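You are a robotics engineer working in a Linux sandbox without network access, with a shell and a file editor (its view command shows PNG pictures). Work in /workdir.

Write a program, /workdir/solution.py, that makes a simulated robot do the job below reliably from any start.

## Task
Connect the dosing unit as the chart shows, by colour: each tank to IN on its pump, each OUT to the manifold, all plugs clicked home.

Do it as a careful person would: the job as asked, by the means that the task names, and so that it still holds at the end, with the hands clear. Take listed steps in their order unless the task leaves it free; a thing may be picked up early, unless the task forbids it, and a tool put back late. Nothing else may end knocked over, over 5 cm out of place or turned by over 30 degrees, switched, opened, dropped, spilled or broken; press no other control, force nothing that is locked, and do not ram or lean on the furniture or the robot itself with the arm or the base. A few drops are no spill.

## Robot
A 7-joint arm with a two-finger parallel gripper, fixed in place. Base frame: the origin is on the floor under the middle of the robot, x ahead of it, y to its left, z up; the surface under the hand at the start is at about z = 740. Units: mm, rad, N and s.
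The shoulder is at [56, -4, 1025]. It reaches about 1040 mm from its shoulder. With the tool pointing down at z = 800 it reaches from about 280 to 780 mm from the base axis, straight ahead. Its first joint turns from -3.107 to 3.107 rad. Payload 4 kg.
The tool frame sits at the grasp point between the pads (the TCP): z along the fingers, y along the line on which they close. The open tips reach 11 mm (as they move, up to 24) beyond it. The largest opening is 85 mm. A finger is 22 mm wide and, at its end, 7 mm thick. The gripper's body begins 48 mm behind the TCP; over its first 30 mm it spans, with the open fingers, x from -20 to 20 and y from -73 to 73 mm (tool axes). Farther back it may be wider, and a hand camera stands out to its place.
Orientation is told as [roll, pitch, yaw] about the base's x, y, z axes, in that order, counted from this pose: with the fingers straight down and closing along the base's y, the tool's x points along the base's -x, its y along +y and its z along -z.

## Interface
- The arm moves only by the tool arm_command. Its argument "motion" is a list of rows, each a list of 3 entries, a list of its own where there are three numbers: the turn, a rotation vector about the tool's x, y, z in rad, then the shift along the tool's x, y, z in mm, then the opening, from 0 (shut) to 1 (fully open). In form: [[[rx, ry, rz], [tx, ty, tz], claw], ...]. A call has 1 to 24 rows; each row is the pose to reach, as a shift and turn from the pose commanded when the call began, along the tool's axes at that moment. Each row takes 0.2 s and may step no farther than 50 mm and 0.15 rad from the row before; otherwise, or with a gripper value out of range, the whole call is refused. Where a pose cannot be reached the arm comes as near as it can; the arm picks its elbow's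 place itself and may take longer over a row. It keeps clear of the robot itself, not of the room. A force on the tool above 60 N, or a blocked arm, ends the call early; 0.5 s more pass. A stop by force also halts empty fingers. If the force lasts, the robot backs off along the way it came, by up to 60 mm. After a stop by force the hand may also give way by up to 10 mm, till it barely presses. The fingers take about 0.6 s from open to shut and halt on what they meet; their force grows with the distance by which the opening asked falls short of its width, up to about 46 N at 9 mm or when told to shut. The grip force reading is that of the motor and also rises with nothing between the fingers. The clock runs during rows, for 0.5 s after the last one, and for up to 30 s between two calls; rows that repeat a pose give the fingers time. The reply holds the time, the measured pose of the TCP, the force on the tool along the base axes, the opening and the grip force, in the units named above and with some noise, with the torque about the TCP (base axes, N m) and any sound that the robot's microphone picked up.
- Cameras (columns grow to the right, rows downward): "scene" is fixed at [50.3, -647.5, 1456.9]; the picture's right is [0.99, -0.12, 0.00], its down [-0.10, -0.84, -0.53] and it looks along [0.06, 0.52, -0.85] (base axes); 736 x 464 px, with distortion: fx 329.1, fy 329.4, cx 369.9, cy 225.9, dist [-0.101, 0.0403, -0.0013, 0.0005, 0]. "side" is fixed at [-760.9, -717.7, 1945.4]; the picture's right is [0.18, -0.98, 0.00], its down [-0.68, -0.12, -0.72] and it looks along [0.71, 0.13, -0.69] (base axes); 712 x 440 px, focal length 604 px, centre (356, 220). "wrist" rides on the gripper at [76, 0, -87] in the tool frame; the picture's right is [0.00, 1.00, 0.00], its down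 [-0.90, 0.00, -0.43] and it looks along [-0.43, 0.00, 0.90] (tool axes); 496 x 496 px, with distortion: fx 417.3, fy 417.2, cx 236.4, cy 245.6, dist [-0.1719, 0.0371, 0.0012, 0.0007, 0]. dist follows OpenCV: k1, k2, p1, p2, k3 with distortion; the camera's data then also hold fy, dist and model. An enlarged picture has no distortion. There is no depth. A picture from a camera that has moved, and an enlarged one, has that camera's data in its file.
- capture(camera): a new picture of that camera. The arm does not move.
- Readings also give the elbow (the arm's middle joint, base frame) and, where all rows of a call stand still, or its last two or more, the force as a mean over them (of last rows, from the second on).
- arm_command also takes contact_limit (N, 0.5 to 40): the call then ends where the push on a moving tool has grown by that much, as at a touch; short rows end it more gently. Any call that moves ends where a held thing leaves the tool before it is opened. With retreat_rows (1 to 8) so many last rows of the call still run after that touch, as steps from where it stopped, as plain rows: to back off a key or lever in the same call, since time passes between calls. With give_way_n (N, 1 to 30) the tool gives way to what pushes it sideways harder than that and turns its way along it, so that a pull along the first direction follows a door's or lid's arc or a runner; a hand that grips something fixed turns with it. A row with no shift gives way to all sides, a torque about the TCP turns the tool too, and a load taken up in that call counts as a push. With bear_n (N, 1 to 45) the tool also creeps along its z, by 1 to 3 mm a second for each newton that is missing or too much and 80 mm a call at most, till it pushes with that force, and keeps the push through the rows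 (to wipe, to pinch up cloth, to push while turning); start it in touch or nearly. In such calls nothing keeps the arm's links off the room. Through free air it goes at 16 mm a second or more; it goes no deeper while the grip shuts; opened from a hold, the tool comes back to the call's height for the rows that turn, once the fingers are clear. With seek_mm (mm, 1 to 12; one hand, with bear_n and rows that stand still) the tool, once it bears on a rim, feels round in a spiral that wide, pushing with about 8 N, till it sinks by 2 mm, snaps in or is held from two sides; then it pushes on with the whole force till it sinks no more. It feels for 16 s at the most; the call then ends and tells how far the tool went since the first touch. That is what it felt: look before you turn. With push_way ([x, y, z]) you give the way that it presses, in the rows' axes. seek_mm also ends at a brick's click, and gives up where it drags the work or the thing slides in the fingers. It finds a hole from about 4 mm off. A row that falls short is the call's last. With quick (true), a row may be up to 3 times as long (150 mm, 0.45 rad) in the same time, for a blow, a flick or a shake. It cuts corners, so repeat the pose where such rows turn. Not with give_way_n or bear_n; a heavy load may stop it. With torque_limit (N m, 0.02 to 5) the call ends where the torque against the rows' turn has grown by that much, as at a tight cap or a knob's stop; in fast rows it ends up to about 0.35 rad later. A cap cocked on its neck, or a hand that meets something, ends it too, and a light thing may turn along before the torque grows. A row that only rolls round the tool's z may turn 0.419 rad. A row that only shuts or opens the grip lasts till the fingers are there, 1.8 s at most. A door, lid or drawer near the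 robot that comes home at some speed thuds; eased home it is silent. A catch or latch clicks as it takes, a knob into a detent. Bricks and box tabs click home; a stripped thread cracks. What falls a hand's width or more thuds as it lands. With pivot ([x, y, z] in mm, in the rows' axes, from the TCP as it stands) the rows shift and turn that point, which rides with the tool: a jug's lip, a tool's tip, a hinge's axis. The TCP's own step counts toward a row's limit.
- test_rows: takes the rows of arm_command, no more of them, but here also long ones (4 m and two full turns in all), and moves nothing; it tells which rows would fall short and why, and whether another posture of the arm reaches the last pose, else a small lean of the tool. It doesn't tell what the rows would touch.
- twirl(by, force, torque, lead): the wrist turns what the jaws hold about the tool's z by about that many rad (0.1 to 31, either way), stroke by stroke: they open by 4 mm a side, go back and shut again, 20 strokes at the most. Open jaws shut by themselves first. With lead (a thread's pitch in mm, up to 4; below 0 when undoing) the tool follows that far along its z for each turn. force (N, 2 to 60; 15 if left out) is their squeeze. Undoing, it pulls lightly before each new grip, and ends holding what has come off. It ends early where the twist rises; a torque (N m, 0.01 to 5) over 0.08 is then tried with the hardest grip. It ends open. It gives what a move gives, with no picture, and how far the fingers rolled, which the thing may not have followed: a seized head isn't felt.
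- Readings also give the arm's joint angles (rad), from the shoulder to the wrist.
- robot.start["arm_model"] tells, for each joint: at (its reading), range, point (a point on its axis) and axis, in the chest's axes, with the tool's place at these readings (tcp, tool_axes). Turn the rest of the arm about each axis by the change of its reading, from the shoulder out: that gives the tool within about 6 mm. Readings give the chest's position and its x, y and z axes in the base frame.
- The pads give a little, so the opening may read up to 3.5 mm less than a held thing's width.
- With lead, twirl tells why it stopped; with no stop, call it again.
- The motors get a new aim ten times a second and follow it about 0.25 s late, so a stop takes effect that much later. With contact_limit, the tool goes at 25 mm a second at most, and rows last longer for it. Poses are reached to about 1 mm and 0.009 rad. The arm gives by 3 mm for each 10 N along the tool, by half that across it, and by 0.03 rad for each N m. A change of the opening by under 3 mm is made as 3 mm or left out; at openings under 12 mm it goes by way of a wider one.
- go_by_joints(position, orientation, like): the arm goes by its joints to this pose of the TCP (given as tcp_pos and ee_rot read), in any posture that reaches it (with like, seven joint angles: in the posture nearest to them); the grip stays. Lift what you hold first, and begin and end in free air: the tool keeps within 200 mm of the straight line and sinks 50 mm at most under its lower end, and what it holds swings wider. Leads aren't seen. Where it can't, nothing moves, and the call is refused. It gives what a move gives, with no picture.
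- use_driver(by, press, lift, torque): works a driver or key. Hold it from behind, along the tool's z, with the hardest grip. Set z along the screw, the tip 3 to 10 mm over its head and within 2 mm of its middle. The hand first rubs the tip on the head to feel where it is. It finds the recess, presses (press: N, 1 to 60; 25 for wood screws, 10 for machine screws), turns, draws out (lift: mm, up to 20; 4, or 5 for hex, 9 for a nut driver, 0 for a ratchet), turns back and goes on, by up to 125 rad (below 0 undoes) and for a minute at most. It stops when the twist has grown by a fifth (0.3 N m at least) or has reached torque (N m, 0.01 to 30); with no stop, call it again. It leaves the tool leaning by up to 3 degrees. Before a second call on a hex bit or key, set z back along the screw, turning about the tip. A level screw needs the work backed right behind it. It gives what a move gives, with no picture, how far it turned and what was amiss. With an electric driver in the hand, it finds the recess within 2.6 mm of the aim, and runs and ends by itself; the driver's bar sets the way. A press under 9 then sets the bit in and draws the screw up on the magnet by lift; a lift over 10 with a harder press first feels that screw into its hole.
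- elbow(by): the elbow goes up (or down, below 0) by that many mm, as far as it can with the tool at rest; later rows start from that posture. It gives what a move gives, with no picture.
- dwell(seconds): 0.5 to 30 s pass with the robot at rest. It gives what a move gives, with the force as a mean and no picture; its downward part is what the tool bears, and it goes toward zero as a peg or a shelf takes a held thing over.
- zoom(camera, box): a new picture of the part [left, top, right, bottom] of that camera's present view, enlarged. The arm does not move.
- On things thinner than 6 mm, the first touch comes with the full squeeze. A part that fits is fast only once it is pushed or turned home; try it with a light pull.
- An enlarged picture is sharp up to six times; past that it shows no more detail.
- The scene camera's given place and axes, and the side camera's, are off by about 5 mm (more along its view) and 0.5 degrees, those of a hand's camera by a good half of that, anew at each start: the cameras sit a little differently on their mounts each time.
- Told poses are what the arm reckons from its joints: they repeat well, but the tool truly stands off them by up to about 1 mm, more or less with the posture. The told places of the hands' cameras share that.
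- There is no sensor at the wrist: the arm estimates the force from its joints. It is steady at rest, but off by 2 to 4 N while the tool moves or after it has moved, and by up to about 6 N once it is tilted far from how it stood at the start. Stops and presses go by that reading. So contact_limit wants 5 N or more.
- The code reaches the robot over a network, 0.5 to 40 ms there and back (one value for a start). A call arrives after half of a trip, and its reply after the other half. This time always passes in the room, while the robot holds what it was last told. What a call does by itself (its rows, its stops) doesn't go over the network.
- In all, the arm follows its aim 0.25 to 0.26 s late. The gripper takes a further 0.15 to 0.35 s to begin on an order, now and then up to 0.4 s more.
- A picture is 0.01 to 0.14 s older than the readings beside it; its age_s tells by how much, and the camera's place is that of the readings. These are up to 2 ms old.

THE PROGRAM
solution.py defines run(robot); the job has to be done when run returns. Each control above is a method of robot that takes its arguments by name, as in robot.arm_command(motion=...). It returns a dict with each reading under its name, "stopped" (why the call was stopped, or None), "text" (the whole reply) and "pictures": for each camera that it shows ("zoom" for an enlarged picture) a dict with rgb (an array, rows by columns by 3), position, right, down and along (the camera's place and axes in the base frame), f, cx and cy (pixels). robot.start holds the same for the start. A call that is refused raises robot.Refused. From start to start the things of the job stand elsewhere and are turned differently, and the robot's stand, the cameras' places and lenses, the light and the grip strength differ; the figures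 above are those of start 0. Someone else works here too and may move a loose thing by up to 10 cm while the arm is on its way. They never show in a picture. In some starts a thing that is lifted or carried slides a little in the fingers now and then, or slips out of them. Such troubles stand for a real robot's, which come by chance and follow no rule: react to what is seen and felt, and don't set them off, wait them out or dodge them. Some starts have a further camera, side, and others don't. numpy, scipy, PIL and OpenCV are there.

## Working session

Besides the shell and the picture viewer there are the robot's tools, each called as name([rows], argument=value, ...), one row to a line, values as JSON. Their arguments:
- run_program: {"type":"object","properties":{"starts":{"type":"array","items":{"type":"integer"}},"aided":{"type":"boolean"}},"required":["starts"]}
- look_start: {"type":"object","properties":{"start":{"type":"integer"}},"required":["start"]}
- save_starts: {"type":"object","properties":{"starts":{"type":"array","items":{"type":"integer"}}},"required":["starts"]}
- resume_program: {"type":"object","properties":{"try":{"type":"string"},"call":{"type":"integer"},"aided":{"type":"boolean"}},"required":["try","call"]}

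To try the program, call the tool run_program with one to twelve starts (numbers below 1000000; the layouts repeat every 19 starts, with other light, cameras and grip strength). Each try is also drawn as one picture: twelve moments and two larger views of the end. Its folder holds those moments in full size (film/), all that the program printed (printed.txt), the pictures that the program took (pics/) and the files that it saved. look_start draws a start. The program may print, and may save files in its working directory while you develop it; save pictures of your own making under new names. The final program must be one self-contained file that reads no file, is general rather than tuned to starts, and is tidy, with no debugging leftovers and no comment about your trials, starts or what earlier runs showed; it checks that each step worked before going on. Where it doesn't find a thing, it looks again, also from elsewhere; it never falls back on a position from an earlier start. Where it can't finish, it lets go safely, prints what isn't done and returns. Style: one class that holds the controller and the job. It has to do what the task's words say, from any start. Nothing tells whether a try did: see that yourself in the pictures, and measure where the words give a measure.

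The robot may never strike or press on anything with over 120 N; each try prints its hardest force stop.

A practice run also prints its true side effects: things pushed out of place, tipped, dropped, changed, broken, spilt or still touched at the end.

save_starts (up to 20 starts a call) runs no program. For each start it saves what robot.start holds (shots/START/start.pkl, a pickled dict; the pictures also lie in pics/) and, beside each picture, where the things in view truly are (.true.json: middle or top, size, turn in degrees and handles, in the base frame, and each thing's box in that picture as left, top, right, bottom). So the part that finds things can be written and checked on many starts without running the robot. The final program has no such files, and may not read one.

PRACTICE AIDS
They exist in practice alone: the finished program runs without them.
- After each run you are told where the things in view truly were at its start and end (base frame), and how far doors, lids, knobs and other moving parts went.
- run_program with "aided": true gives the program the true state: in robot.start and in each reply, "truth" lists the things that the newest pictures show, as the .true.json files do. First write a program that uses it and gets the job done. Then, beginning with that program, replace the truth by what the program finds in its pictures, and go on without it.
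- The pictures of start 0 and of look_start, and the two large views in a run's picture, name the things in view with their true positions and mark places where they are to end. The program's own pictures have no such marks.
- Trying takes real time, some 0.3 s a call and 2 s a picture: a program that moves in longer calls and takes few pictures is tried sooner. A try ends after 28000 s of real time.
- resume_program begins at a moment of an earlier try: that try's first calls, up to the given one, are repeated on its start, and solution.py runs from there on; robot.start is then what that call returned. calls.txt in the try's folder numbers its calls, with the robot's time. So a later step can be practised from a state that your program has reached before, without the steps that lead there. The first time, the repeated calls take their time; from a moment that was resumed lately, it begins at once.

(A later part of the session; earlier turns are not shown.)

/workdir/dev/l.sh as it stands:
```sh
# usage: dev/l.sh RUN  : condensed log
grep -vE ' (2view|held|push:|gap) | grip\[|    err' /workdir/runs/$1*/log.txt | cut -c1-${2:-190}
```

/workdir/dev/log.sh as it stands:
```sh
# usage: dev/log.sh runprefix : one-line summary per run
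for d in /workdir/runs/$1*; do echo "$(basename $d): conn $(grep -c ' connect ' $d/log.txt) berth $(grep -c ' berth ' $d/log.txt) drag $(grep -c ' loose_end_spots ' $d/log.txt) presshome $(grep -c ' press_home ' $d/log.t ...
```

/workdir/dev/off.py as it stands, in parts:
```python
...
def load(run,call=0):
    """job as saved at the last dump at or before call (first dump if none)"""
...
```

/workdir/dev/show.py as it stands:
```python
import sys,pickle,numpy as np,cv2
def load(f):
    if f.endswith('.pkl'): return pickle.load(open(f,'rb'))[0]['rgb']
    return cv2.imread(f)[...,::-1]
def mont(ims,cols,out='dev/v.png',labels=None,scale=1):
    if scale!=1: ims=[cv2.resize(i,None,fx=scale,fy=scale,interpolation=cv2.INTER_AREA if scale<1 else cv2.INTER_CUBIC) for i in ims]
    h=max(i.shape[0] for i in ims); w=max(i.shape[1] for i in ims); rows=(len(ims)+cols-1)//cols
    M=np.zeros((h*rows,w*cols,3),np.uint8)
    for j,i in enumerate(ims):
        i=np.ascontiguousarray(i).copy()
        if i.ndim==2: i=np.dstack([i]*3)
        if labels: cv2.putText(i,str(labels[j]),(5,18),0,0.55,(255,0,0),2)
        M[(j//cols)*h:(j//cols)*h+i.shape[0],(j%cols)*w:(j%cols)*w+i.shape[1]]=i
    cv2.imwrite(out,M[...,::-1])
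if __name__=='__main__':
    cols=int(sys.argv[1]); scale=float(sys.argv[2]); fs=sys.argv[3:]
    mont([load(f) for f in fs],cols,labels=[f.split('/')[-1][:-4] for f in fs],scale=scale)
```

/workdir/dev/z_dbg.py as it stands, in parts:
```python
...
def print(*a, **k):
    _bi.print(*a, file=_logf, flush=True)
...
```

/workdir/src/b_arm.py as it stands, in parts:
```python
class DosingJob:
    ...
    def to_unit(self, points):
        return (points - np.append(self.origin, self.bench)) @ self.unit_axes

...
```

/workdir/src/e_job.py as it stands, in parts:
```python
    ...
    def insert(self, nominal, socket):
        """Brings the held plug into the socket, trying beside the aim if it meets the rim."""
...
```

run_program(starts=[64,65,72,73,74,75,76,77])

```text
start 64: the program ran to its end; ended at 1891 s after 969 calls; force stops 0; side effects: none; picture: runs/019_start64/film.png
truly, at the start (base frame, mm): blue hose middle [59.0, 498.0, 746.0]; blue hose plug middle [74.0, 627.0, 748.0], turned -25.0 degrees; blue hose plug middle [130.0, 597.0, 749.0], turned -16.0 degrees; yellow hose middle [65.0, 532.0, 748.0]; yellow hose plug middle [142.0, 640.0, 749.0], turned -54.0 degrees; yellow hose plug middle [190.0, 559.0, 748.0], turned -57.0 degrees; green hose middle [241.0, 329.0, 744.0]; green hose plug middle [288.0, 450.0, 748.0], turned -41.0 degrees; green hose plug middle [356.0, 390.0, 748.0], turned -40.0 degrees; yellow hose middle [323.0, 315.0, 746.0]; yellow hose plug middle [348.0, 441.0, 748.0], turned -31.0 degrees; yellow hose plug middle [424.0, 398.0, 748.0], turned -31.0 degrees; green hose middle [375.0, 174.0, 744.0]; green hose plug middle [391.0, 303.0, 748.0], turned -27.0 degrees; green hose plug middle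 [471.0, 262.0, 748.0], turned -27.0 degrees; blue hose middle [557.0, 112.0, 744.0]
truly, at the end (base frame, mm): blue hose middle [198.0, 577.0, 772.0]; blue hose plug middle [172.0, 744.0, 785.0], turned -44.0 degrees; blue hose plug middle [370.0, 546.0, 785.0], turned -47.0 degrees; yellow hose middle [135.0, 638.0, 773.0]; yellow hose plug middle [108.0, 808.0, 785.0], turned -45.0 degrees; yellow hose plug middle [304.0, 612.0, 785.0], turned -46.0 degrees; green hose middle [462.0, 294.0, 765.0]; green hose plug middle [470.0, 445.0, 785.0], turned -44.0 degrees; green hose plug middle [613.0, 303.0, 785.0], turned -45.0 degrees; yellow hose middle [366.0, 409.0, 766.0]; yellow hose plug middle [338.0, 578.0, 785.0], turned -44.0 degrees; yellow hose plug middle [536.0, 381.0, 785.0], turned -46.0 degrees; green hose middle [268.0, 510.0, 763.0]; green hose plug middle [235.0, 680.0, 785.0], turned -43.0 degrees; green hose plug middle [437.0, 479.0, 785.0], turned -46.0 degrees; blue hose middle [413.0, 351.0, 766.0]
END t1891 cpu 164 filled 12 home 12

start 65: the program ran to its end; ended at 2043 s after 1039 calls; force stops 0; side effects: none; picture: runs/019_start65/film.png
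truly, at the start (base frame, mm): blue hose middle [340.0, 344.0, 744.0]; blue hose plug middle [468.0, 322.0, 748.0], turned -120.0 degrees; blue hose plug middle [423.0, 244.0, 748.0], turned -120.0 degrees; yellow hose middle [385.0, 28.0, 744.0]; yellow hose plug middle [518.0, 55.0, 748.0], turned -97.0 degrees; yellow hose plug middle [493.0, -33.0, 748.0], turned -96.0 degrees; green hose middle [368.0, 62.0, 746.0]; green hose plug middle [492.0, 100.0, 748.0], turned -93.0 degrees; green hose plug middle [489.0, 13.0, 748.0], turned -93.0 degrees; yellow hose middle [313.0, -203.0, 745.0]; yellow hose plug middle [401.0, -109.0, 748.0], turned -63.0 degrees; yellow hose plug middle [438.0, -181.0, 749.0], turned -59.0 degrees; green hose middle [324.0, -245.0, 746.0]; green hose plug middle [458.0, -255.0, 748.0], turned -116.0 degrees; green hose plug middle [401.0, -358.0, 748.0], turned -126.0 degrees; blue hose middle [319.0, -519.0, 744.0]
truly, at the end (base frame, mm): blue hose middle [448.0, 63.0, 768.0]; blue hose plug middle [547.0, 205.0, 784.0], turned -89.0 degrees; blue hose plug middle [548.0, -76.0, 785.0], turned -91.0 degrees; yellow hose middle [447.0, 156.0, 769.0]; yellow hose plug middle [547.0, 295.0, 785.0], turned -90.0 degrees; yellow hose plug middle [548.0, 18.0, 785.0], turned -90.0 degrees; green hose middle [451.0, -27.0, 763.0]; green hose plug middle [548.0, 115.0, 785.0], turned -89.0 degrees; green hose plug middle [548.0, -170.0, 785.0], turned -92.0 degrees; yellow hose middle [449.0, -169.0, 765.0]; yellow hose plug middle [548.0, -30.0, 785.0], turned -89.0 degrees; yellow hose plug middle [548.0, -310.0, 785.0], turned -91.0 degrees; green hose middle [435.0, -318.0, 765.0]; green hose plug middle [548.0, -217.0,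 785.0], turned -90.0 degrees; green hose plug middle [548.0, -420.0, 785.0], turned -90.0 degrees; blue hose middle [440.0, -243.0, 765.0]
END t2043 cpu 165 filled 12 home 12

start 72: the program ran to its end; ended at 4189 s after 2024 calls; force stops 3, the hardest at 206 N; side effects: none; picture: runs/019_start72/film.png
truly, at the start (base frame, mm): blue hose middle [409.0, 308.0, 744.0]; blue hose plug middle [508.0, 393.0, 748.0], turned -70.0 degrees; blue hose plug middle [539.0, 308.0, 748.0], turned -69.0 degrees; yellow hose middle [395.0, 164.0, 748.0]; yellow hose plug middle [506.0, 201.0, 748.0], turned 122.0 degrees; yellow hose plug middle [508.0, 161.0, 750.0], turned 74.0 degrees; green hose middle [375.0, 113.0, 744.0]; green hose plug middle [504.0, 138.0, 748.0], turned -98.0 degrees; green hose plug middle [488.0, 50.0, 748.0], turned -99.0 degrees; yellow hose middle [379.0, -108.0, 745.0]; yellow hose plug middle [479.0, -40.0, 748.0], turned -67.0 degrees; yellow hose plug middle [514.0, -123.0, 748.0], turned -67.0 degrees; green hose middle [294.0, -102.0, 744.0]; green hose plug middle [423.0, -87.0, 748.0], turned -104.0 degrees; green hose plug middle [402.0, -175.0, 748.0], turned -104.0 degrees; blue hose middle [421.0, -271.0, 744.0]
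truly, at the end (base frame, mm): blue hose middle [494.0, -127.0, 799.0]; blue hose plug middle [596.0, -23.0, 786.0], turned -91.0 degrees; blue hose plug middle [597.0, -264.0, 785.0], turned -93.0 degrees; yellow hose middle [436.0, 51.0, 765.0]; yellow hose plug middle [597.0, 118.0, 785.0], turned 90.0 degrees; yellow hose plug middle [375.0, 149.0, 748.0], turned 161.0 degrees; green hose middle [448.0, -62.0, 764.0]; green hose plug middle [375.0, -130.0, 750.0], turned 163.0 degrees; green hose plug middle [598.0, -70.0, 785.0], turned -91.0 degrees; yellow hose middle [505.0, -66.0, 784.0]; yellow hose plug middle [597.0, 71.0, 785.0], turned -90.0 degrees; yellow hose plug middle [597.0, -209.0, 785.0], turned -91.0 degrees; green hose middle [409.0, -400.0, 745.0]; green hose plug middle [529.0, -417.0, 749.0], turned 98.0 degrees; green hose plug middle [531.0, -390.0, 749.0], turned 79.0 degrees; blue hose middle [425.0, 109.0, 770.0]
END t4189 cpu 393 filled 7 home 7

start 73: the program ran to its end; ended at 3721 s after 1666 calls; force stops 0; side effects: none; picture: runs/019_start73/film.png
truly, at the start (base frame, mm): blue hose middle [-21.0, 518.0, 744.0]; blue hose plug middle [-34.0, 647.0, 748.0], turned -14.0 degrees; blue hose plug middle [53.0, 625.0, 748.0], turned -14.0 degrees; yellow hose middle [75.0, 385.0, 743.0]; yellow hose plug middle [143.0, 507.0, 748.0], turned -48.0 degrees; yellow hose plug middle [212.0, 389.0, 748.0], turned -68.0 degrees; green hose middle [157.0, 440.0, 744.0]; green hose plug middle [235.0, 542.0, 748.0], turned -58.0 degrees; green hose plug middle [285.0, 470.0, 748.0], turned -57.0 degrees; yellow hose middle [285.0, 305.0, 746.0]; yellow hose plug middle [322.0, 432.0, 748.0], turned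 -34.0 degrees; yellow hose plug middle [374.0, 387.0, 748.0], turned -25.0 degrees; green hose middle [390.0, 315.0, 744.0]; green hose plug middle [485.0, 404.0, 748.0], turned -67.0 degrees; green hose plug middle [520.0, 321.0, 748.0], turned -67.0 degrees; blue hose middle [538.0, 138.0, 744.0]
truly, at the end (base frame, mm): blue hose middle [198.0, 578.0, 767.0]; blue hose plug middle [172.0, 744.0, 785.0], turned -44.0 degrees; blue hose plug middle [370.0, 546.0, 785.0], turned -47.0 degrees; yellow hose middle [368.0, 409.0, 764.0]; yellow hose plug middle [536.0, 381.0, 785.0], turned 134.0 degrees; yellow hose plug middle [338.0, 578.0, 785.0], turned 137.0 degrees; green hose middle [267.0, 509.0, 765.0]; green hose plug middle [236.0, 680.0, 785.0], turned -43.0 degrees; green hose plug middle [437.0, 479.0, 785.0], turned -46.0 degrees; yellow hose middle [169.0, 578.0, 766.0]; yellow hose plug middle [203.0, 712.0, 784.0], turned -45.0 degrees; yellow hose plug middle [303.0, 611.0, 785.0], turned -45.0 degrees; green hose middle [461.0, 294.0, 766.0]; green hose plug middle [471.0, 446.0, 785.0], turned -45.0 degrees; green hose plug middle [614.0, 302.0, 785.0], turned -45.0 degrees; blue hose middle [413.0, 351.0, 767.0]
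END t3721 cpu 403 filled 12 home 12

start 74: the program ran to its end; ended at 2748 s after 1044 calls; force stops 0; side effects: none; picture: runs/019_start74/film.png
truly, at the start (base frame, mm): blue hose middle [267.0, 284.0, 744.0]; blue hose plug middle [388.0, 330.0, 748.0], turned -90.0 degrees; blue hose plug middle [389.0, 240.0, 748.0], turned -89.0 degrees; yellow hose middle [374.0, 180.0, 744.0]; yellow hose plug middle [504.0, 192.0, 748.0], turned -107.0 degrees; yellow hose plug middle [479.0, 106.0, 748.0], turned -107.0 degrees; green hose middle [374.0, -5.0, 744.0]; green hose plug middle [476.0, 49.0, 748.0], turned -68.0 degrees; green hose plug middle [509.0, -34.0, 748.0], turned -68.0 degrees; yellow hose middle [296.0, -78.0, 744.0]; yellow hose plug middle [425.0, -74.0, 748.0], turned -108.0 degrees; yellow hose plug middle [397.0, -159.0, 748.0], turned -108.0 degrees; green hose middle [359.0, -237.0, 744.0]; green hose plug middle [483.0, -199.0, 748.0], turned -93.0 degrees; green hose plug middle [478.0, -289.0, 748.0], turned -93.0 degrees; blue hose middle [384.0, -416.0, 744.0]
truly, at the end (base frame, mm): blue hose middle [352.0, 235.0, 744.0]; blue hose plug middle [468.0, 284.0, 748.0], turned -72.0 degrees; blue hose plug middle [470.0, 268.0, 748.0], turned -70.0 degrees; yellow hose middle [367.0, -149.0, 744.0]; yellow hose plug middle [496.0, -172.0, 748.0], turned -123.0 degrees; yellow hose plug middle [448.0, -250.0, 748.0], turned -122.0 degrees; green hose middle [374.0, -4.0, 744.0]; green hose plug middle [476.0, 49.0, 748.0], turned -68.0 degrees; green hose plug middle [510.0, -33.0, 748.0], turned -70.0 degrees; yellow hose middle [325.0, 443.0, 744.0]; yellow hose plug middle [409.0, 540.0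, 748.0], turned -58.0 degrees; yellow hose plug middle [441.0, 486.0, 748.0], turned -51.0 degrees; green hose middle [329.0, -484.0, 746.0]; green hose plug middle [445.0, -390.0, 759.0], turned -71.0 degrees; green hose plug middle [452.0, -541.0, 748.0], turned -89.0 degrees; blue hose middle [333.0, -274.0, 744.0]
END t2748 cpu 414 filled 0 home 0

start 75: the program ran to its end; ended at 1578 s after 864 calls; force stops 0; side effects: none; picture: runs/019_start75/film.png
truly, at the start (base frame, mm): blue hose middle [80.0, 572.0, 744.0]; blue hose plug middle [84.0, 702.0, 748.0], turned -22.0 degrees; blue hose plug middle [167.0, 669.0, 748.0], turned -22.0 degrees; yellow hose middle [200.0, 458.0, 744.0]; yellow hose plug middle [274.0, 565.0, 748.0], turned -55.0 degrees; yellow hose plug middle [325.0, 491.0, 748.0], turned -55.0 degrees; green hose middle [280.0, 312.0, 744.0]; green hose plug middle [325.0, 431.0, 748.0], turned -41.0 degrees; green hose plug middle [386.0, 385.0, 748.0], turned -36.0 degrees; yellow hose middle [301.0, 308.0, 746.0]; yellow hose plug middle [384.0, 418.0, 748.0], turned -55.0 degrees; yellow hose plug middle [427.0, 319.0, 748.0], turned -61.0 degrees; green hose middle [445.0, 263.0, 744.0]; green hose plug middle [523.0, 367.0, 748.0], turned -55.0 degrees; green hose plug middle [572.0, 292.0, 748.0], turned -57.0 degrees; blue hose middle [487.0, 134.0, 744.0]
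truly, at the end (base frame, mm): blue hose middle [237.0, 537.0, 769.0]; blue hose plug middle [207.0, 708.0, 785.0], turned -43.0 degrees; blue hose plug middle [406.0, 510.0, 785.0], turned -46.0 degrees; yellow hose middle [170.0, 603.0, 770.0]; yellow hose plug middle [144.0, 773.0, 785.0], turned -45.0 degrees; yellow hose plug middle [340.0, 577.0, 785.0], turned -46.0 degrees; green hose middle [497.0, 259.0, 766.0]; green hose plug middle [506.0, 410.0, 785.0], turned -45.0 degrees; green hose plug middle [649.0, 267.0, 785.0], turned -45.0 degrees; yellow hose middle [402.0, 374.0, 766.0]; yellow hose plug middle [373.0, 543.0, 785.0], turned -44.0 degrees; yellow hose plug middle [571.0, 345.0, 785.0], turned -46.0 degrees; green hose middle [303.0, 475.0, 763.0]; green hose plug middle [271.0, 645.0, 785.0], turned -43.0 degrees; green hose plug middle [472.0, 444.0, 785.0], turned -46.0 degrees; blue hose middle [447.0, 317.0, 766.0]
END t1578 cpu 136 filled 12 home 12

start 76: the program ran to its end; ended at 1762 s after 925 calls; force stops 0; side effects: none; picture: runs/019_start76/film.png
truly, at the start (base frame, mm): blue hose middle [409.0, -88.0, 744.0]; blue hose plug middle [485.0, -193.0, 748.0], turned -164.0 degrees; blue hose plug middle [398.0, -218.0, 748.0], turned -165.0 degrees; yellow hose middle [388.0, -186.0, 747.0]; yellow hose plug middle [470.0, -296.0, 748.0], turned -165.0 degrees; yellow hose plug middle [347.0, -316.0, 748.0], turned -176.0 degrees; green hose middle [365.0, -335.0, 744.0]; green hose plug middle [491.0, -368.0, 748.0], turned -125.0 degrees; green hose plug middle [439.0, -442.0, 748.0], turned -125.0 degrees; yellow hose middle [164.0, -452.0, 746.0]; yellow hose plug middle [292.0, -470.0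, 748.0], turned -117.0 degrees; yellow hose plug middle [260.0, -532.0, 748.0], turned -110.0 degrees; green hose middle [89.0, -507.0, 748.0]; green hose plug middle [185.0, -588.0, 748.0], turned -148.0 degrees; green hose plug middle [147.0, -613.0, 748.0], turned -131.0 degrees; blue hose middle [67.0, -572.0, 744.0]
truly, at the end (base frame, mm): blue hose middle [433.0, -342.0, 769.0]; blue hose plug middle [603.0, -313.0, 785.0], turned -134.0 degrees; blue hose plug middle [404.0, -511.0, 785.0], turned -137.0 degrees; yellow hose middle [497.0, -276.0, 770.0]; yellow hose plug middle [667.0, -250.0, 785.0], turned -135.0 degrees; yellow hose plug middle [471.0, -445.0, 785.0], turned -137.0 degrees; green hose middle [369.0, -408.0, 763.0]; green hose plug middle [539.0, -377.0, 785.0], turned -133.0 degrees; green hose plug middle [338.0, -578.0, 785.0], turned -137.0 degrees; yellow hose middle [267.0, -508.0, 766.0]; yellow hose plug middle [436.0, -479.0, 785.0], turned -133.0 degrees; yellow hose plug middle [239.0, -677.0, 785.0], turned -136.0 degrees; green hose middle [153.0, -603.0, 766.0]; green hose plug middle [304.0, -612.0, 785.0], turned -135.0 degrees; green hose plug middle [161.0, -755.0, 785.0], turned -136.0 degrees; blue hose middle [210.0, -554.0, 766.0]
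END t1762 cpu 202 filled 12 home 12

start 77: the program ran to its end; ended at 3510 s after 1555 calls; force stops 0; side effects: none; picture: runs/019_start77/film.png
truly, at the start (base frame, mm): blue hose middle [252.0, 224.0, 744.0]; blue hose plug middle [361.0, 294.0, 748.0], turned -78.0 degrees; blue hose plug middle [380.0, 207.0, 748.0], turned -77.0 degrees; yellow hose middle [340.0, 40.0, 744.0]; yellow hose plug middle [463.0, 70.0, 748.0], turned -97.0 degrees; yellow hose plug middle [458.0, -19.0, 748.0], turned -98.0 degrees; green hose middle [319.0, -72.0, 744.0]; green hose plug middle [457.0, -83.0, 748.0], turned -114.0 degrees; green hose plug middle [382.0, -195.0, 748.0], turned -133.0 degrees; yellow hose middle [360.0, -162.0, 747.0]; yellow hose plug middle [489.0, -128.0, 748.0], turned -95.0 degrees; yellow hose plug middle [473.0, -225.0, 749.0], turned -97.0 degrees; green hose middle [343.0, -251.0, 745.0]; green hose plug middle [463.0, -280.0, 748.0], turned -124.0 degrees; green hose plug middle [438.0, -340.0, 748.0], turned -115.0 degrees; blue hose middle [366.0, -521.0, 744.0]
truly, at the end (base frame, mm): blue hose middle [448.0, 65.0, 771.0]; blue hose plug middle [547.0, -76.0, 785.0], turned 88.0 degrees; blue hose plug middle [548.0, 205.0, 785.0], turned 91.0 degrees; yellow hose middle [447.0, 157.0, 771.0]; yellow hose plug middle [548.0, 295.0, 785.0], turned -90.0 degrees; yellow hose plug middle [548.0, 18.0, 785.0], turned -91.0 degrees; green hose middle [450.0, -27.0, 764.0]; green hose plug middle [548.0, 115.0, 785.0], turned -89.0 degrees; green hose plug middle [548.0, -170.0, 785.0], turned -91.0 degrees; yellow hose middle [449.0, -170.0, 767.0]; yellow hose plug middle [548.0, -30.0, 785.0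], turned -89.0 degrees; yellow hose plug middle [548.0, -310.0, 785.0], turned -91.0 degrees; green hose middle [435.0, -318.0, 766.0]; green hose plug middle [548.0, -217.0, 785.0], turned -90.0 degrees; green hose plug middle [548.0, -420.0, 785.0], turned -90.0 degrees; blue hose middle [441.0, -243.0, 766.0]
END t3510 cpu 359 filled 12 home 12
```

```bash
cd /workdir
sh dev/log.sh 019; sh dev/l.sh 019_start74 150 | head -70
```

```text
019_start64: conn 12 berth 8 drag 1 presshome 0 trouble 0 pop 0 END t1891 cpu 164 filled 12 home 12 
019_start65: conn 12 berth 9 drag 1 presshome 0 trouble 0 pop 0 END t2043 cpu 165 filled 12 home 12 
019_start72: conn 10 berth 13 drag 32 presshome 0 trouble 16 pop 2 END t4189 cpu 393 filled 7 home 7 
019_start73: conn 14 berth 21 drag 3 presshome 0 trouble 2 pop 0 END t3721 cpu 403 filled 12 home 12 
019_start74: conn 0 berth 26 drag 0 presshome 0 trouble 7 pop 0 END t2748 cpu 414 filled 0 home 0 
019_start75: conn 12 berth 6 drag 0 presshome 0 trouble 0 pop 0 END t1578 cpu 136 filled 12 home 12 
019_start76: conn 12 berth 7 drag 0 presshome 0 trouble 0 pop 0 END t1762 cpu 202 filled 12 home 12 
019_start77: conn 12 berth 18 drag 1 presshome 0 trouble 0 pop 0 END t3510 cpu 359 filled 12 home 12 
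#22 t26 calibrate 
    #61 survey 4p: b13/173 b104/172 y150/57 y237/82 g295/86 g379/53 y417/135 y502/163 g543/79 g632/83 b701/60 b790/50
#62 t115 berth y[417, 135, 8]/-18°>502 s0.83 link yellow IN
    to y[-98, 105, 8]/24° s-0.16
    #104 survey 4p: y-193/153 y-140/121 b13/173 b104/172 y151/57 y237/82 g295/86 g379/52 g542/79 g632/84 b700/61 b790/50
#105 t230 berth g[633, 84, 8]/-3°>542 s0.72 link yellow OUT
    to y[522, 60, 8]/-35° s-0.38
    #146 survey 5p: y-193/153 y-140/121 b14/173 b104/172 y151/57 y237/82 g295/86 g378/53 g521/54 g637/173 b701/60 b791/50
#147 t349 berth g[638, 174, 8]/-57°>521 s0.68 link yellow OUT
    to y[522, 60, 8]/-35° s-0.38
    #188 survey 5p: y-193/153 y-140/121 b14/173 b104/172 y151/57 y237/82 g295/86 g378/53 g483/44 g628/152 b700/61 b791/50
#189 t464 berth g[629, 153, 8]/-49°>483 s0.70 link yellow OUT
    to y[522, 60, 8]/-35° s-0.38
    #230 survey 5p: y-193/153 y-140/121 b14/173 b104/172 y151/57 y237/82 g295/86 g378/53 g488/48 g639/174 b700/61 b790/51
#231 t576 berth g[640, 174, 8]/-60°>488 s0.72 link yellow OUT
    to y[522, 60, 8]/-35° s-0.38
    #272 survey 5p: y-193/153 y-140/121 b13/173 b104/172 y150/57 y236/82 g295/86 g378/53 g494/46 g639/174 b701/61 b790/50
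#273 t687 berth g[640, 174, 8]/-57°>494 s0.75 link yellow OUT
    to y[522, 60, 8]/-35° s-0.38
    #314 survey 5p: y-193/153 y-140/121 b14/173 b104/172 y151/57 y236/82 g295/86 g378/53 g484/39 g630/169 b700/61 b791/50
#315 t802 berth g[631, 170, 8]/-54°>484 s0.75 link yellow OUT
    to y[522, 60, 8]/-35° s-0.38
    #356 survey 5p: y-193/153 y-140/121 b14/173 b104/173 y151/57 y237/82 g295/86 g378/52 g466/50 g627/149 b701/61 b791/50
#357 t914 berth g[628, 150, 8]/-53°>466 s0.67 link yellow OUT
    to y[522, 60, 8]/-35° s-0.38
    #398 survey 5p: y-193/153 y-140/121 b13/173 b104/172 y150/57 y237/82 g295/86 g378/53 g448/53 g622/139 b701/61 b790/50
#399 t1026 berth g[622, 140, 8]/-49°>448 s0.72 link yellow OUT
    to y[522, 60, 8]/-35° s-0.38
    #440 survey 5p: y-193/153 y-140/121 b14/173 b104/172 y151/57 y237/82 g295/86 g378/53 g455/30 g645/207 b701/60 b791/50
#441 t1139 berth g[646, 207, 8]/-67°>455 s0.75 link yellow OUT
    to y[522, 60, 8]/-35° s-0.38
    #483 survey 5p: y-193/153 y-140/121 b14/173 b104/172 y151/57 y237/82 g295/86 g378/53 g472/35 g640/194 b700/61 b791/50
#484 t1253 berth g[640, 195, 8]/-61°>472 s0.74 link yellow OUT
    to y[522, 60, 8]/-35° s-0.38
    #525 survey 5p: y-193/153 y-140/121 b14/173 b104/172 y151/57 y237/82 g295/86 g377/52 g436/31 g645/197 b700/61 b791/50
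#526 t1367 berth g[645, 197, 8]/-64°>436 s0.75 link yellow OUT
    to y[522, 60, 8]/-35° s-0.38
    #567 survey 5p: y-193/153 y-140/120 b14/173 b104/172 y151/57 y237/82 g295/86 g377/51 g458/40 g641/172 b700/61 b790/50
#568 t1478 berth g[641, 173, 8]/-59°>458 s0.73 link yellow OUT
    to y[522, 60, 8]/-35° s-0.38
    #609 survey 5p: y-193/153 y-140/121 b14/173 b104/172 y151/57 y237/82 g295/86 g377/52 g446/32 g650/205 b701/61 b791/50
#610 t1590 berth g[650, 206, 8]/-68°>446 s0.75 link yellow OUT
    to y[522, 60, 8]/-35° s-0.38
    #651 survey 5p: y-193/154 y-140/121 b14/173 b104/172 y151/58 y237/82 g295/86 g377/52 g455/46 g630/151 b700/61 b791/50
#652 t1702 berth g[630, 152, 8]/-54°>455 s0.64 link yellow OUT
    to y[522, 60, 8]/-35° s-0.38
    #697 survey 5p: y-193/153 y-140/121 b13/173 b104/172 y151/57 y237/82 g295/86 g377/52 g519/52 g582/111 b700/60 b791/50
#698 t1824 berth b[701, 61, 8]/6°>791 s0.82 link blue OUT
    to b[662, 105, 8]/-35° s-0.01
    #742 survey 5p: y-193/153 y-140/121 b13/173 b104/172 y150/57 y237/82 g295/86 g377/52 g517/56 g582/111 b626/92 b749/174
#743 t1955 berth g[583, 112, 8]/-34°>517 s0.65 link green OUT
    to g[812, 105, 8]/-4° s-0.51
    #788 survey 5p: y-193/153 y-139/121 b13/173 b104/172 y151/58 y237/82 g295/86 g377/52 b626/92 g734/112 b741/159 g885/110
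#789 t2074 berth y[237, 83, 8]/-17°>151 s0.84 link yellow OUT
    to y[502, 60, 8]/-24° s-1.92
    #832 survey 5p: y-193/154 y-140/121 b14/173 b102/172 g295/86 g377/52 y514/64 y593/112 b625/92 g733/112 b741/158 g885/109
#833 t2186 berth b[103, 173, 8]/1°>14 s0.90 link blue IN
    to b[52, 105, 8]/35° s-0.01
    #882 survey 7p: y-193/153 y-140/121 b66/87* g296/86 b336/-62?* g378/52 y514/64 y593/112 b626/92 g733/112 b741/158 g885/109
#883 t2312 berth b[67, 87, 8]/100°>336 s0.70 link blue IN
    to b[32, 95, 8]/35° s-5.36
Trying again: found no way to move a hose.
#886 t2320 put_down 
    #910 survey 7p: y-193/153 y-140/120 b66/87 g295/86 g377/52 b512/139? y514/63 y593/112 b625/92 g733/112 b740/158 g885/109
#911 t2382 berth b[67, 87, 8]/100°>512 s0.70 link blue IN
    to b[32, 95, 8]/35° s-5.36
Trying again: found no way to move a hose.
#914 t2391 put_down 
    #935 survey 7p: y-193/154 y-140/121 b66/87* g295/86 g377/52 b497/13?* y514/64 y593/112 b626/92 g733/112 b741/158 g885/109
#936 t2457 berth b[67, 87, 8]/100°>497 s0.70 link blue IN
```

```bash
cd /workdir && grep -E 'yellow tank|err ' runs/019_start73/log.txt | cut -c1-200 | head -20; python3 - <<'E'
import sys; sys.path.insert(0,'/workdir/dev')
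from off import *
for r in sorted(glob.glob('/workdir/runs/019*')):
    job,_=load(r,0)
    print(r[-2:],*['%s%s%d'%('ybg'[s.colour],s.role[0],job.to_unit(s.place)[0]) for s in sorted(job.sockets,key=lambda s:job.to_unit(s.place)[0])], '%.1f'%job.bench)
E
```

```text
    err [0.  1.8 0.5 1.7 3.7 1.2] bench 742.3 dist 659 facing 45
#581 t1488 connect y[391, 100, 8]/-42°>S s0.98 yellow tank
    #609 gap yellow tank -0.2
    #1638 gap yellow tank 0.1
64 yt0 bt90 gt180 yI277 yO324 bI371 bO418 gI465 gO512 ym605 bm660 gm715 740.6
65 yt0 bt89 gt179 yI277 yO324 bI371 bO418 gI464 gO511 ym604 bm659 gm714 741.7
72 yt0 bt89 gt179 yI276 yO323 bI370 bO417 gI464 gO511 ym603 bm658 gm713 741.9
73 bm0 ym42 gm89 yO187 yI234 bO280 bI327 gO374 gI421 yt514 bt569 gt624 742.3
74 yt0 bt89 gt179 yI277 yO324 bI371 bO418 gI465 gO512 ym604 bm659 gm714 741.4
75 yt0 bt89 gt179 yI277 yO324 bI371 bO418 gI465 gO512 ym604 bm659 gm715 740.7
76 yt0 bt89 gt179 yI277 yO324 bI371 bO418 gI465 gO512 ym604 bm659 gm714 741.6
77 yt0 bt90 gt180 yI277 yO324 bI371 bO418 gI465 gO512 ym604 bm659 gm715 739.5
```

```bash
cd /workdir && grep -n -E 'stopped=[^N]|heard=[^N]' runs/019_start72/log.txt | cut -c1-170 | head -20; sh dev/l.sh 019_start72 130 | grep -v '^    to ' | head -90
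```

```text
167:   #1224 go_by_joints heard=thud stopped=None F=[-0.8, -1.0, -0.5]
175:   #1248 go_by_joints heard=None stopped=the arm was blocked; the commanded pose is now the measured one F=[3.8, -6.5, -11.6]
176:   #1250 go_by_joints heard=None stopped=the arm was blocked; the commanded pose is now the measured one F=[16.1, -8.6, -12.0]
177:   #1252 go_by_joints heard=None stopped=the arm was blocked; the commanded pose is now the measured one F=[10.7, -6.2, -11.3]
178:   #1254 go_by_joints heard=None stopped=the arm was blocked; the commanded pose is now the measured one F=[10.9, -6.2, -8.4]
179:   #1256 go_by_joints heard=None stopped=the arm was blocked; the commanded pose is now the measured one F=[6.9, -4.9, -9.2]
180:   #1258 go_by_joints heard=None stopped=the arm was blocked; the commanded pose is now the measured one F=[5.7, -4.3, -10.5]
181:   #1260 go_by_joints heard=None stopped=the arm was blocked; the commanded pose is now the measured one F=[10.1, -9.8, -10.1]
182:   #1261 arm_command heard=None stopped=stopped in row 1: the force on the tool passed its limit at 206 N (the F=[-3.2, 3.6, -7.8]
188:   #1282 go_by_joints heard=pop stopped=None F=[-1.6, -2.0, -2.1]
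223:   #1436 go_by_joints heard=thud stopped=None F=[0.1, 0.2, -0.3]
229:   #1470 go_by_joints heard=None stopped=the arm was blocked; the commanded pose is now the measured one F=[10.8, -0.4, -6.6]
232:   #1471 arm_command heard=pop stopped=None F=[1.0, -3.1, -1.7]
278:   #1671 go_by_joints heard=thud stopped=None F=[0.0, -1.4, -0.6]
292:   #1738 go_by_joints heard=None stopped=the arm was blocked; the commanded pose is now the measured one F=[6.8, -15.8, -5.7]
321:   #1884 go_by_joints heard=None stopped=the force on the tool passed its limit at 67 N (the readings are from  F=[14.5, -14.5, -17.0]
322:   #1886 go_by_joints heard=thud stopped=the force on the tool passed its limit at 67 N (the readings are from  F=[8.1, -14.1, -18.2]
#10 t10 calibrate 
    #52 survey 6p: b2/103 b87/73 y194/104 y233/101 g255/107* g344/123* y434/131 g480/187* y517/97 g567/209* b608/74 b697/66
#53 t110 berth b[608, 75, 8]/5°>697 s0.86 link yellow IN
    #102 survey 6p: b-197/195 b-91/105 b2/104 b87/73 y193/104 y233/101 g255/107* g344/122* y434/131 g480/187* y516/97 g567/209*
#103 t239 berth g[567, 209, 8]/-14°>480 s0.90 link green OUT
    #153 survey 7p: b-197/195 b-91/106 b2/104 b87/73 y193/104 y233/102 g254/107* g343/123* y455/146 y515/96 g635/534? g844/169 g90
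#154 t361 berth y[455, 147, 8]/35°>515 s0.95 link yellow OUT
    #196 survey 5p: b-197/195 b-91/105 b2/104 b87/73 y193/104 y234/102 g254/107* g343/123* y553/117 y619/180 g844/169 g902/193
#197 t496 berth b[87, 73, 8]/20°>2 s0.84 link blue OUT
    #248 survey 7p: b-197/195 b-91/105 y193/104 y233/102 g255/107* g343/123* y553/117 y618/179 b683/105 g693/583? b786/170 g844/16
#249 t628 berth g[845, 170, 8]/-24°>905 s0.89 link green OUT
    #291 survey 5p: b-197/195 b-91/105 y193/104 y233/102 g255/107* g343/123* y554/117 y618/179 b684/97* g776/73 g805/88 b819/175*
#292 t745 berth b[820, 175, 8]/-49°>684 s0.95 link blue OUT
    #333 survey 5p: b-197/196 b-91/105 y193/104 y233/102 g254/107* g343/123* y553/117* b611/60 y618/179* b744/139 g783/81 g810/83
#334 t858 berth b[744, 140, 8]/-42°>611 s0.96 link blue OUT
    #375 survey 5p: b-197/195 b-91/105 y193/104 y234/102 g254/106* g343/123* y554/117* b602/80 y618/179* b733/158 g783/81 g810/83
#376 t969 berth b[-198, 196, 8]/47°>-91 s0.81 link blue IN
    #414 survey 4p: b-55/206 b66/100 y193/105 y233/102 g255/107* g343/123* y553/117* b602/80 y618/179* b732/159 g783/79 g810/82
#415 t1063 berth b[-56, 207, 8]/53°>66 s0.96 link blue IN
    #450 survey 3p: b-54/209 b65/100 y193/104 y233/102 g255/107* g344/123* y553/117* b602/80 y618/179* b731/159 g783/79 g810/82
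#451 t1166 berth y[194, 105, 8]/32°>233 s0.94 link yellow IN
    #491 survey 4p: y-178/111 y-68/108 b-55/207 b65/100 g263/108 g344/123 y553/117* b602/80 y618/179* b732/159 g784/79 g810/82
#495 t1280 connect g[344, 123, 8]/-9°>263 s0.94 green IN
    #533 survey 1p: b-41/202? b65/99 g276/98S y552/116* y617/186?*
#537 t1355 connect g[276, 97, 8]/44°>S s0.95 green tank
   #572 REFUSED go_by_joints it found no way there; nothing moved from [519.9, 214.3, 1021.8] [1.62, 0.763, 1.737, 1.874, -0.93, 0
    #587 survey 4p: y-179/111 y-69/107 b-56/207 b64/99 y554/116* b602/79 y618/178* b732/158 g784/80 g811/82
#591 t1454 connect y[554, 116, 8]/-41°>618 s0.97 yellow OUT
    #627 survey 1p: y553/180S b600/75 b720/165
    cannot take: crowd 155 crossed 75 route True
#631 t1520 loose_end_spots y[553, 180, 8]/-66°>S s0.97 yellow manifold
    spots y[504, 120, 8]/-45° s-0.44 y[524, 90, 8]/-29° s-0.48
    #649 survey 1p: y509/126S b594/37 b678/166
    cannot take: crowd 245 crossed 90 route True
#653 t1582 loose_end_spots y[510, 126, 8]/-50°>S s0.97 yellow manifold
    spots y[414, 180, 8]/-59° s-1.14 y[504, 60, 8]/-29° s-1.56
    #673 survey 1p: y428/180S b514/69 b592/168
    cannot take: crowd 32 crossed 80 route True
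#677 t1647 loose_end_spots y[428, 180, 8]/-64°>S s0.97 yellow manifold
    spots y[494, 160, 8]/-59° s-0.81 y[534, 120, 8]/-45° s-1.11
    #696 survey 1p: y494/159S b572/55 b640/139
    cannot take: crowd 218 crossed 85 route True
#700 t1710 loose_end_spots y[495, 159, 8]/-58°>S s0.97 yellow manifold
    spots y[404, 190, 8]/-59° s-1.06 y[504, 60, 8]/-29° s-1.51
    #718 survey 1p: y416/192S b494/78 b568/164
    cannot take: crowd 9 crossed 85 route True
#722 t1771 loose_end_spots y[417, 193, 8]/-66°>S s0.98 yellow manifold
    spots y[504, 150, 8]/-59° s-0.82 y[474, 170, 8]/-59° s-0.95
    #741 survey 1p: y503/151S b584/64 b644/149
    cannot take: crowd 299 crossed 85 route True
#745 t1834 loose_end_spots y[503, 152, 8]/-58°>S s0.97 yellow manifold
    spots y[514, 60, 8]/-29° s-0.91 y[414, 180, 8]/-59° s-1.06
    #764 survey 1p: y493/49S b515/67* b586/164*
    cannot take: crowd 34 crossed 0 route False
#768 t1887 loose_end_spots y[494, 49, 8]/-26°>S s0.97 yellow manifold
    spots y[504, 140, 8]/-59° s-0.63 y[484, 160, 8]/-59° s-0.73
    #788 survey 1p: y494/123S b507/145* b539/181*
#792 t1925 connect y[494, 123, 8]/-51°>S s0.97 yellow manifold
Trying again: the fingers came down on something.
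#803 t1944 put_down 
    #807 survey 1p: y493/121S b513/163* b539/181*
#811 t1963 connect y[493, 121, 8]/-49°>S s0.96 yellow manifold
    #857 survey 3p: y-179/111 y-69/108 b-55/208 b64/99 b513/157 b539/180 g783/81 g811/82
#858 t2046 berth b[539, 181, 8]/-53°>513 s0.95 link blue OUT
    #903 survey 5p: y-178/111 y-67/108 b-55/207 b65/100 b594/79 b735/159 g782/81 g810/83
#907 t2164 connect b[65, 99, 8]/31°>-55 s0.99 blue IN
    #944 survey 1p: y-236/511? y-68/109 b195/122S
#948 t2227 connect b[196, 122, 8]/46°>S s0.98 blue tank
   #962 REFUSED go_by_joints it found no way there; nothing moved from [499.3, 246.2, 845.3] [1.019, 0.572, 0.63, 2.206, 1.103, -0
    #995 survey 3p: y-178/111 y-68/109 b594/78 b734/160 g784/79 g810/82
    cannot take: crowd 250 crossed 10 route True
#999 t2328 berth b[594, 78, 8]/-18°>734 s0.75 link blue OUT
    #1035 survey 3p: y-178/111 y-68/109 b586/87 b725/170 g783/81 g810/83
    cannot take: crowd 243 crossed 10 route True
#1041 t2429 berth b[587, 87, 8]/-17°>725 s0.82 link blue OUT
    #1077 survey 3p: y-178/111 y-68/108 b614/85 b712/136 g783/81 g810/84
#1083 t2534 connect b[615, 84, 8]/-25°>712 s0.99 blue OUT
    #1119 survey 1p: b629/137S g783/80 g810/82
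#1123 t2593 connect b[630, 137, 8]/-58°>S s0.97 blue manifold
    #1166 survey 3p: y-179/111 y-69/108 g783/80 g811/82
#1170 t2676 connect y[-70, 108, 8]/-9°>-179 s0.98 yellow IN
    #1204 survey 1p: y116/104S
    cannot take: crowd 162 crossed 0 route True
#1208 t2732 loose_end_spots y[119, 103, 8]/43°>S s0.70 yellow tank
    spots y[107, 160, 8]/29° s-0.74 y[77, 140, 8]/45° s-0.78
   #1224 go_by_joints heard=thud stopped=None F=[-0.8, -1.0, -0.5]
    #1226 survey 1p: y191/60S
    cannot take: crowd 216 crossed 45 route True
#1230 t2768 loose_end_spots y[192, 62, 8]/-19°>S s0.81 yellow tank
    spots y[107, 160, 8]/29° s-1.10 y[77, 140, 8]/45° s-1.20
```

```bash
cd /workdir && python3 dev/m.py 019_start74 3 0 900 && cp dev/v.png dev/v2.png
```

```text
(no output)
```

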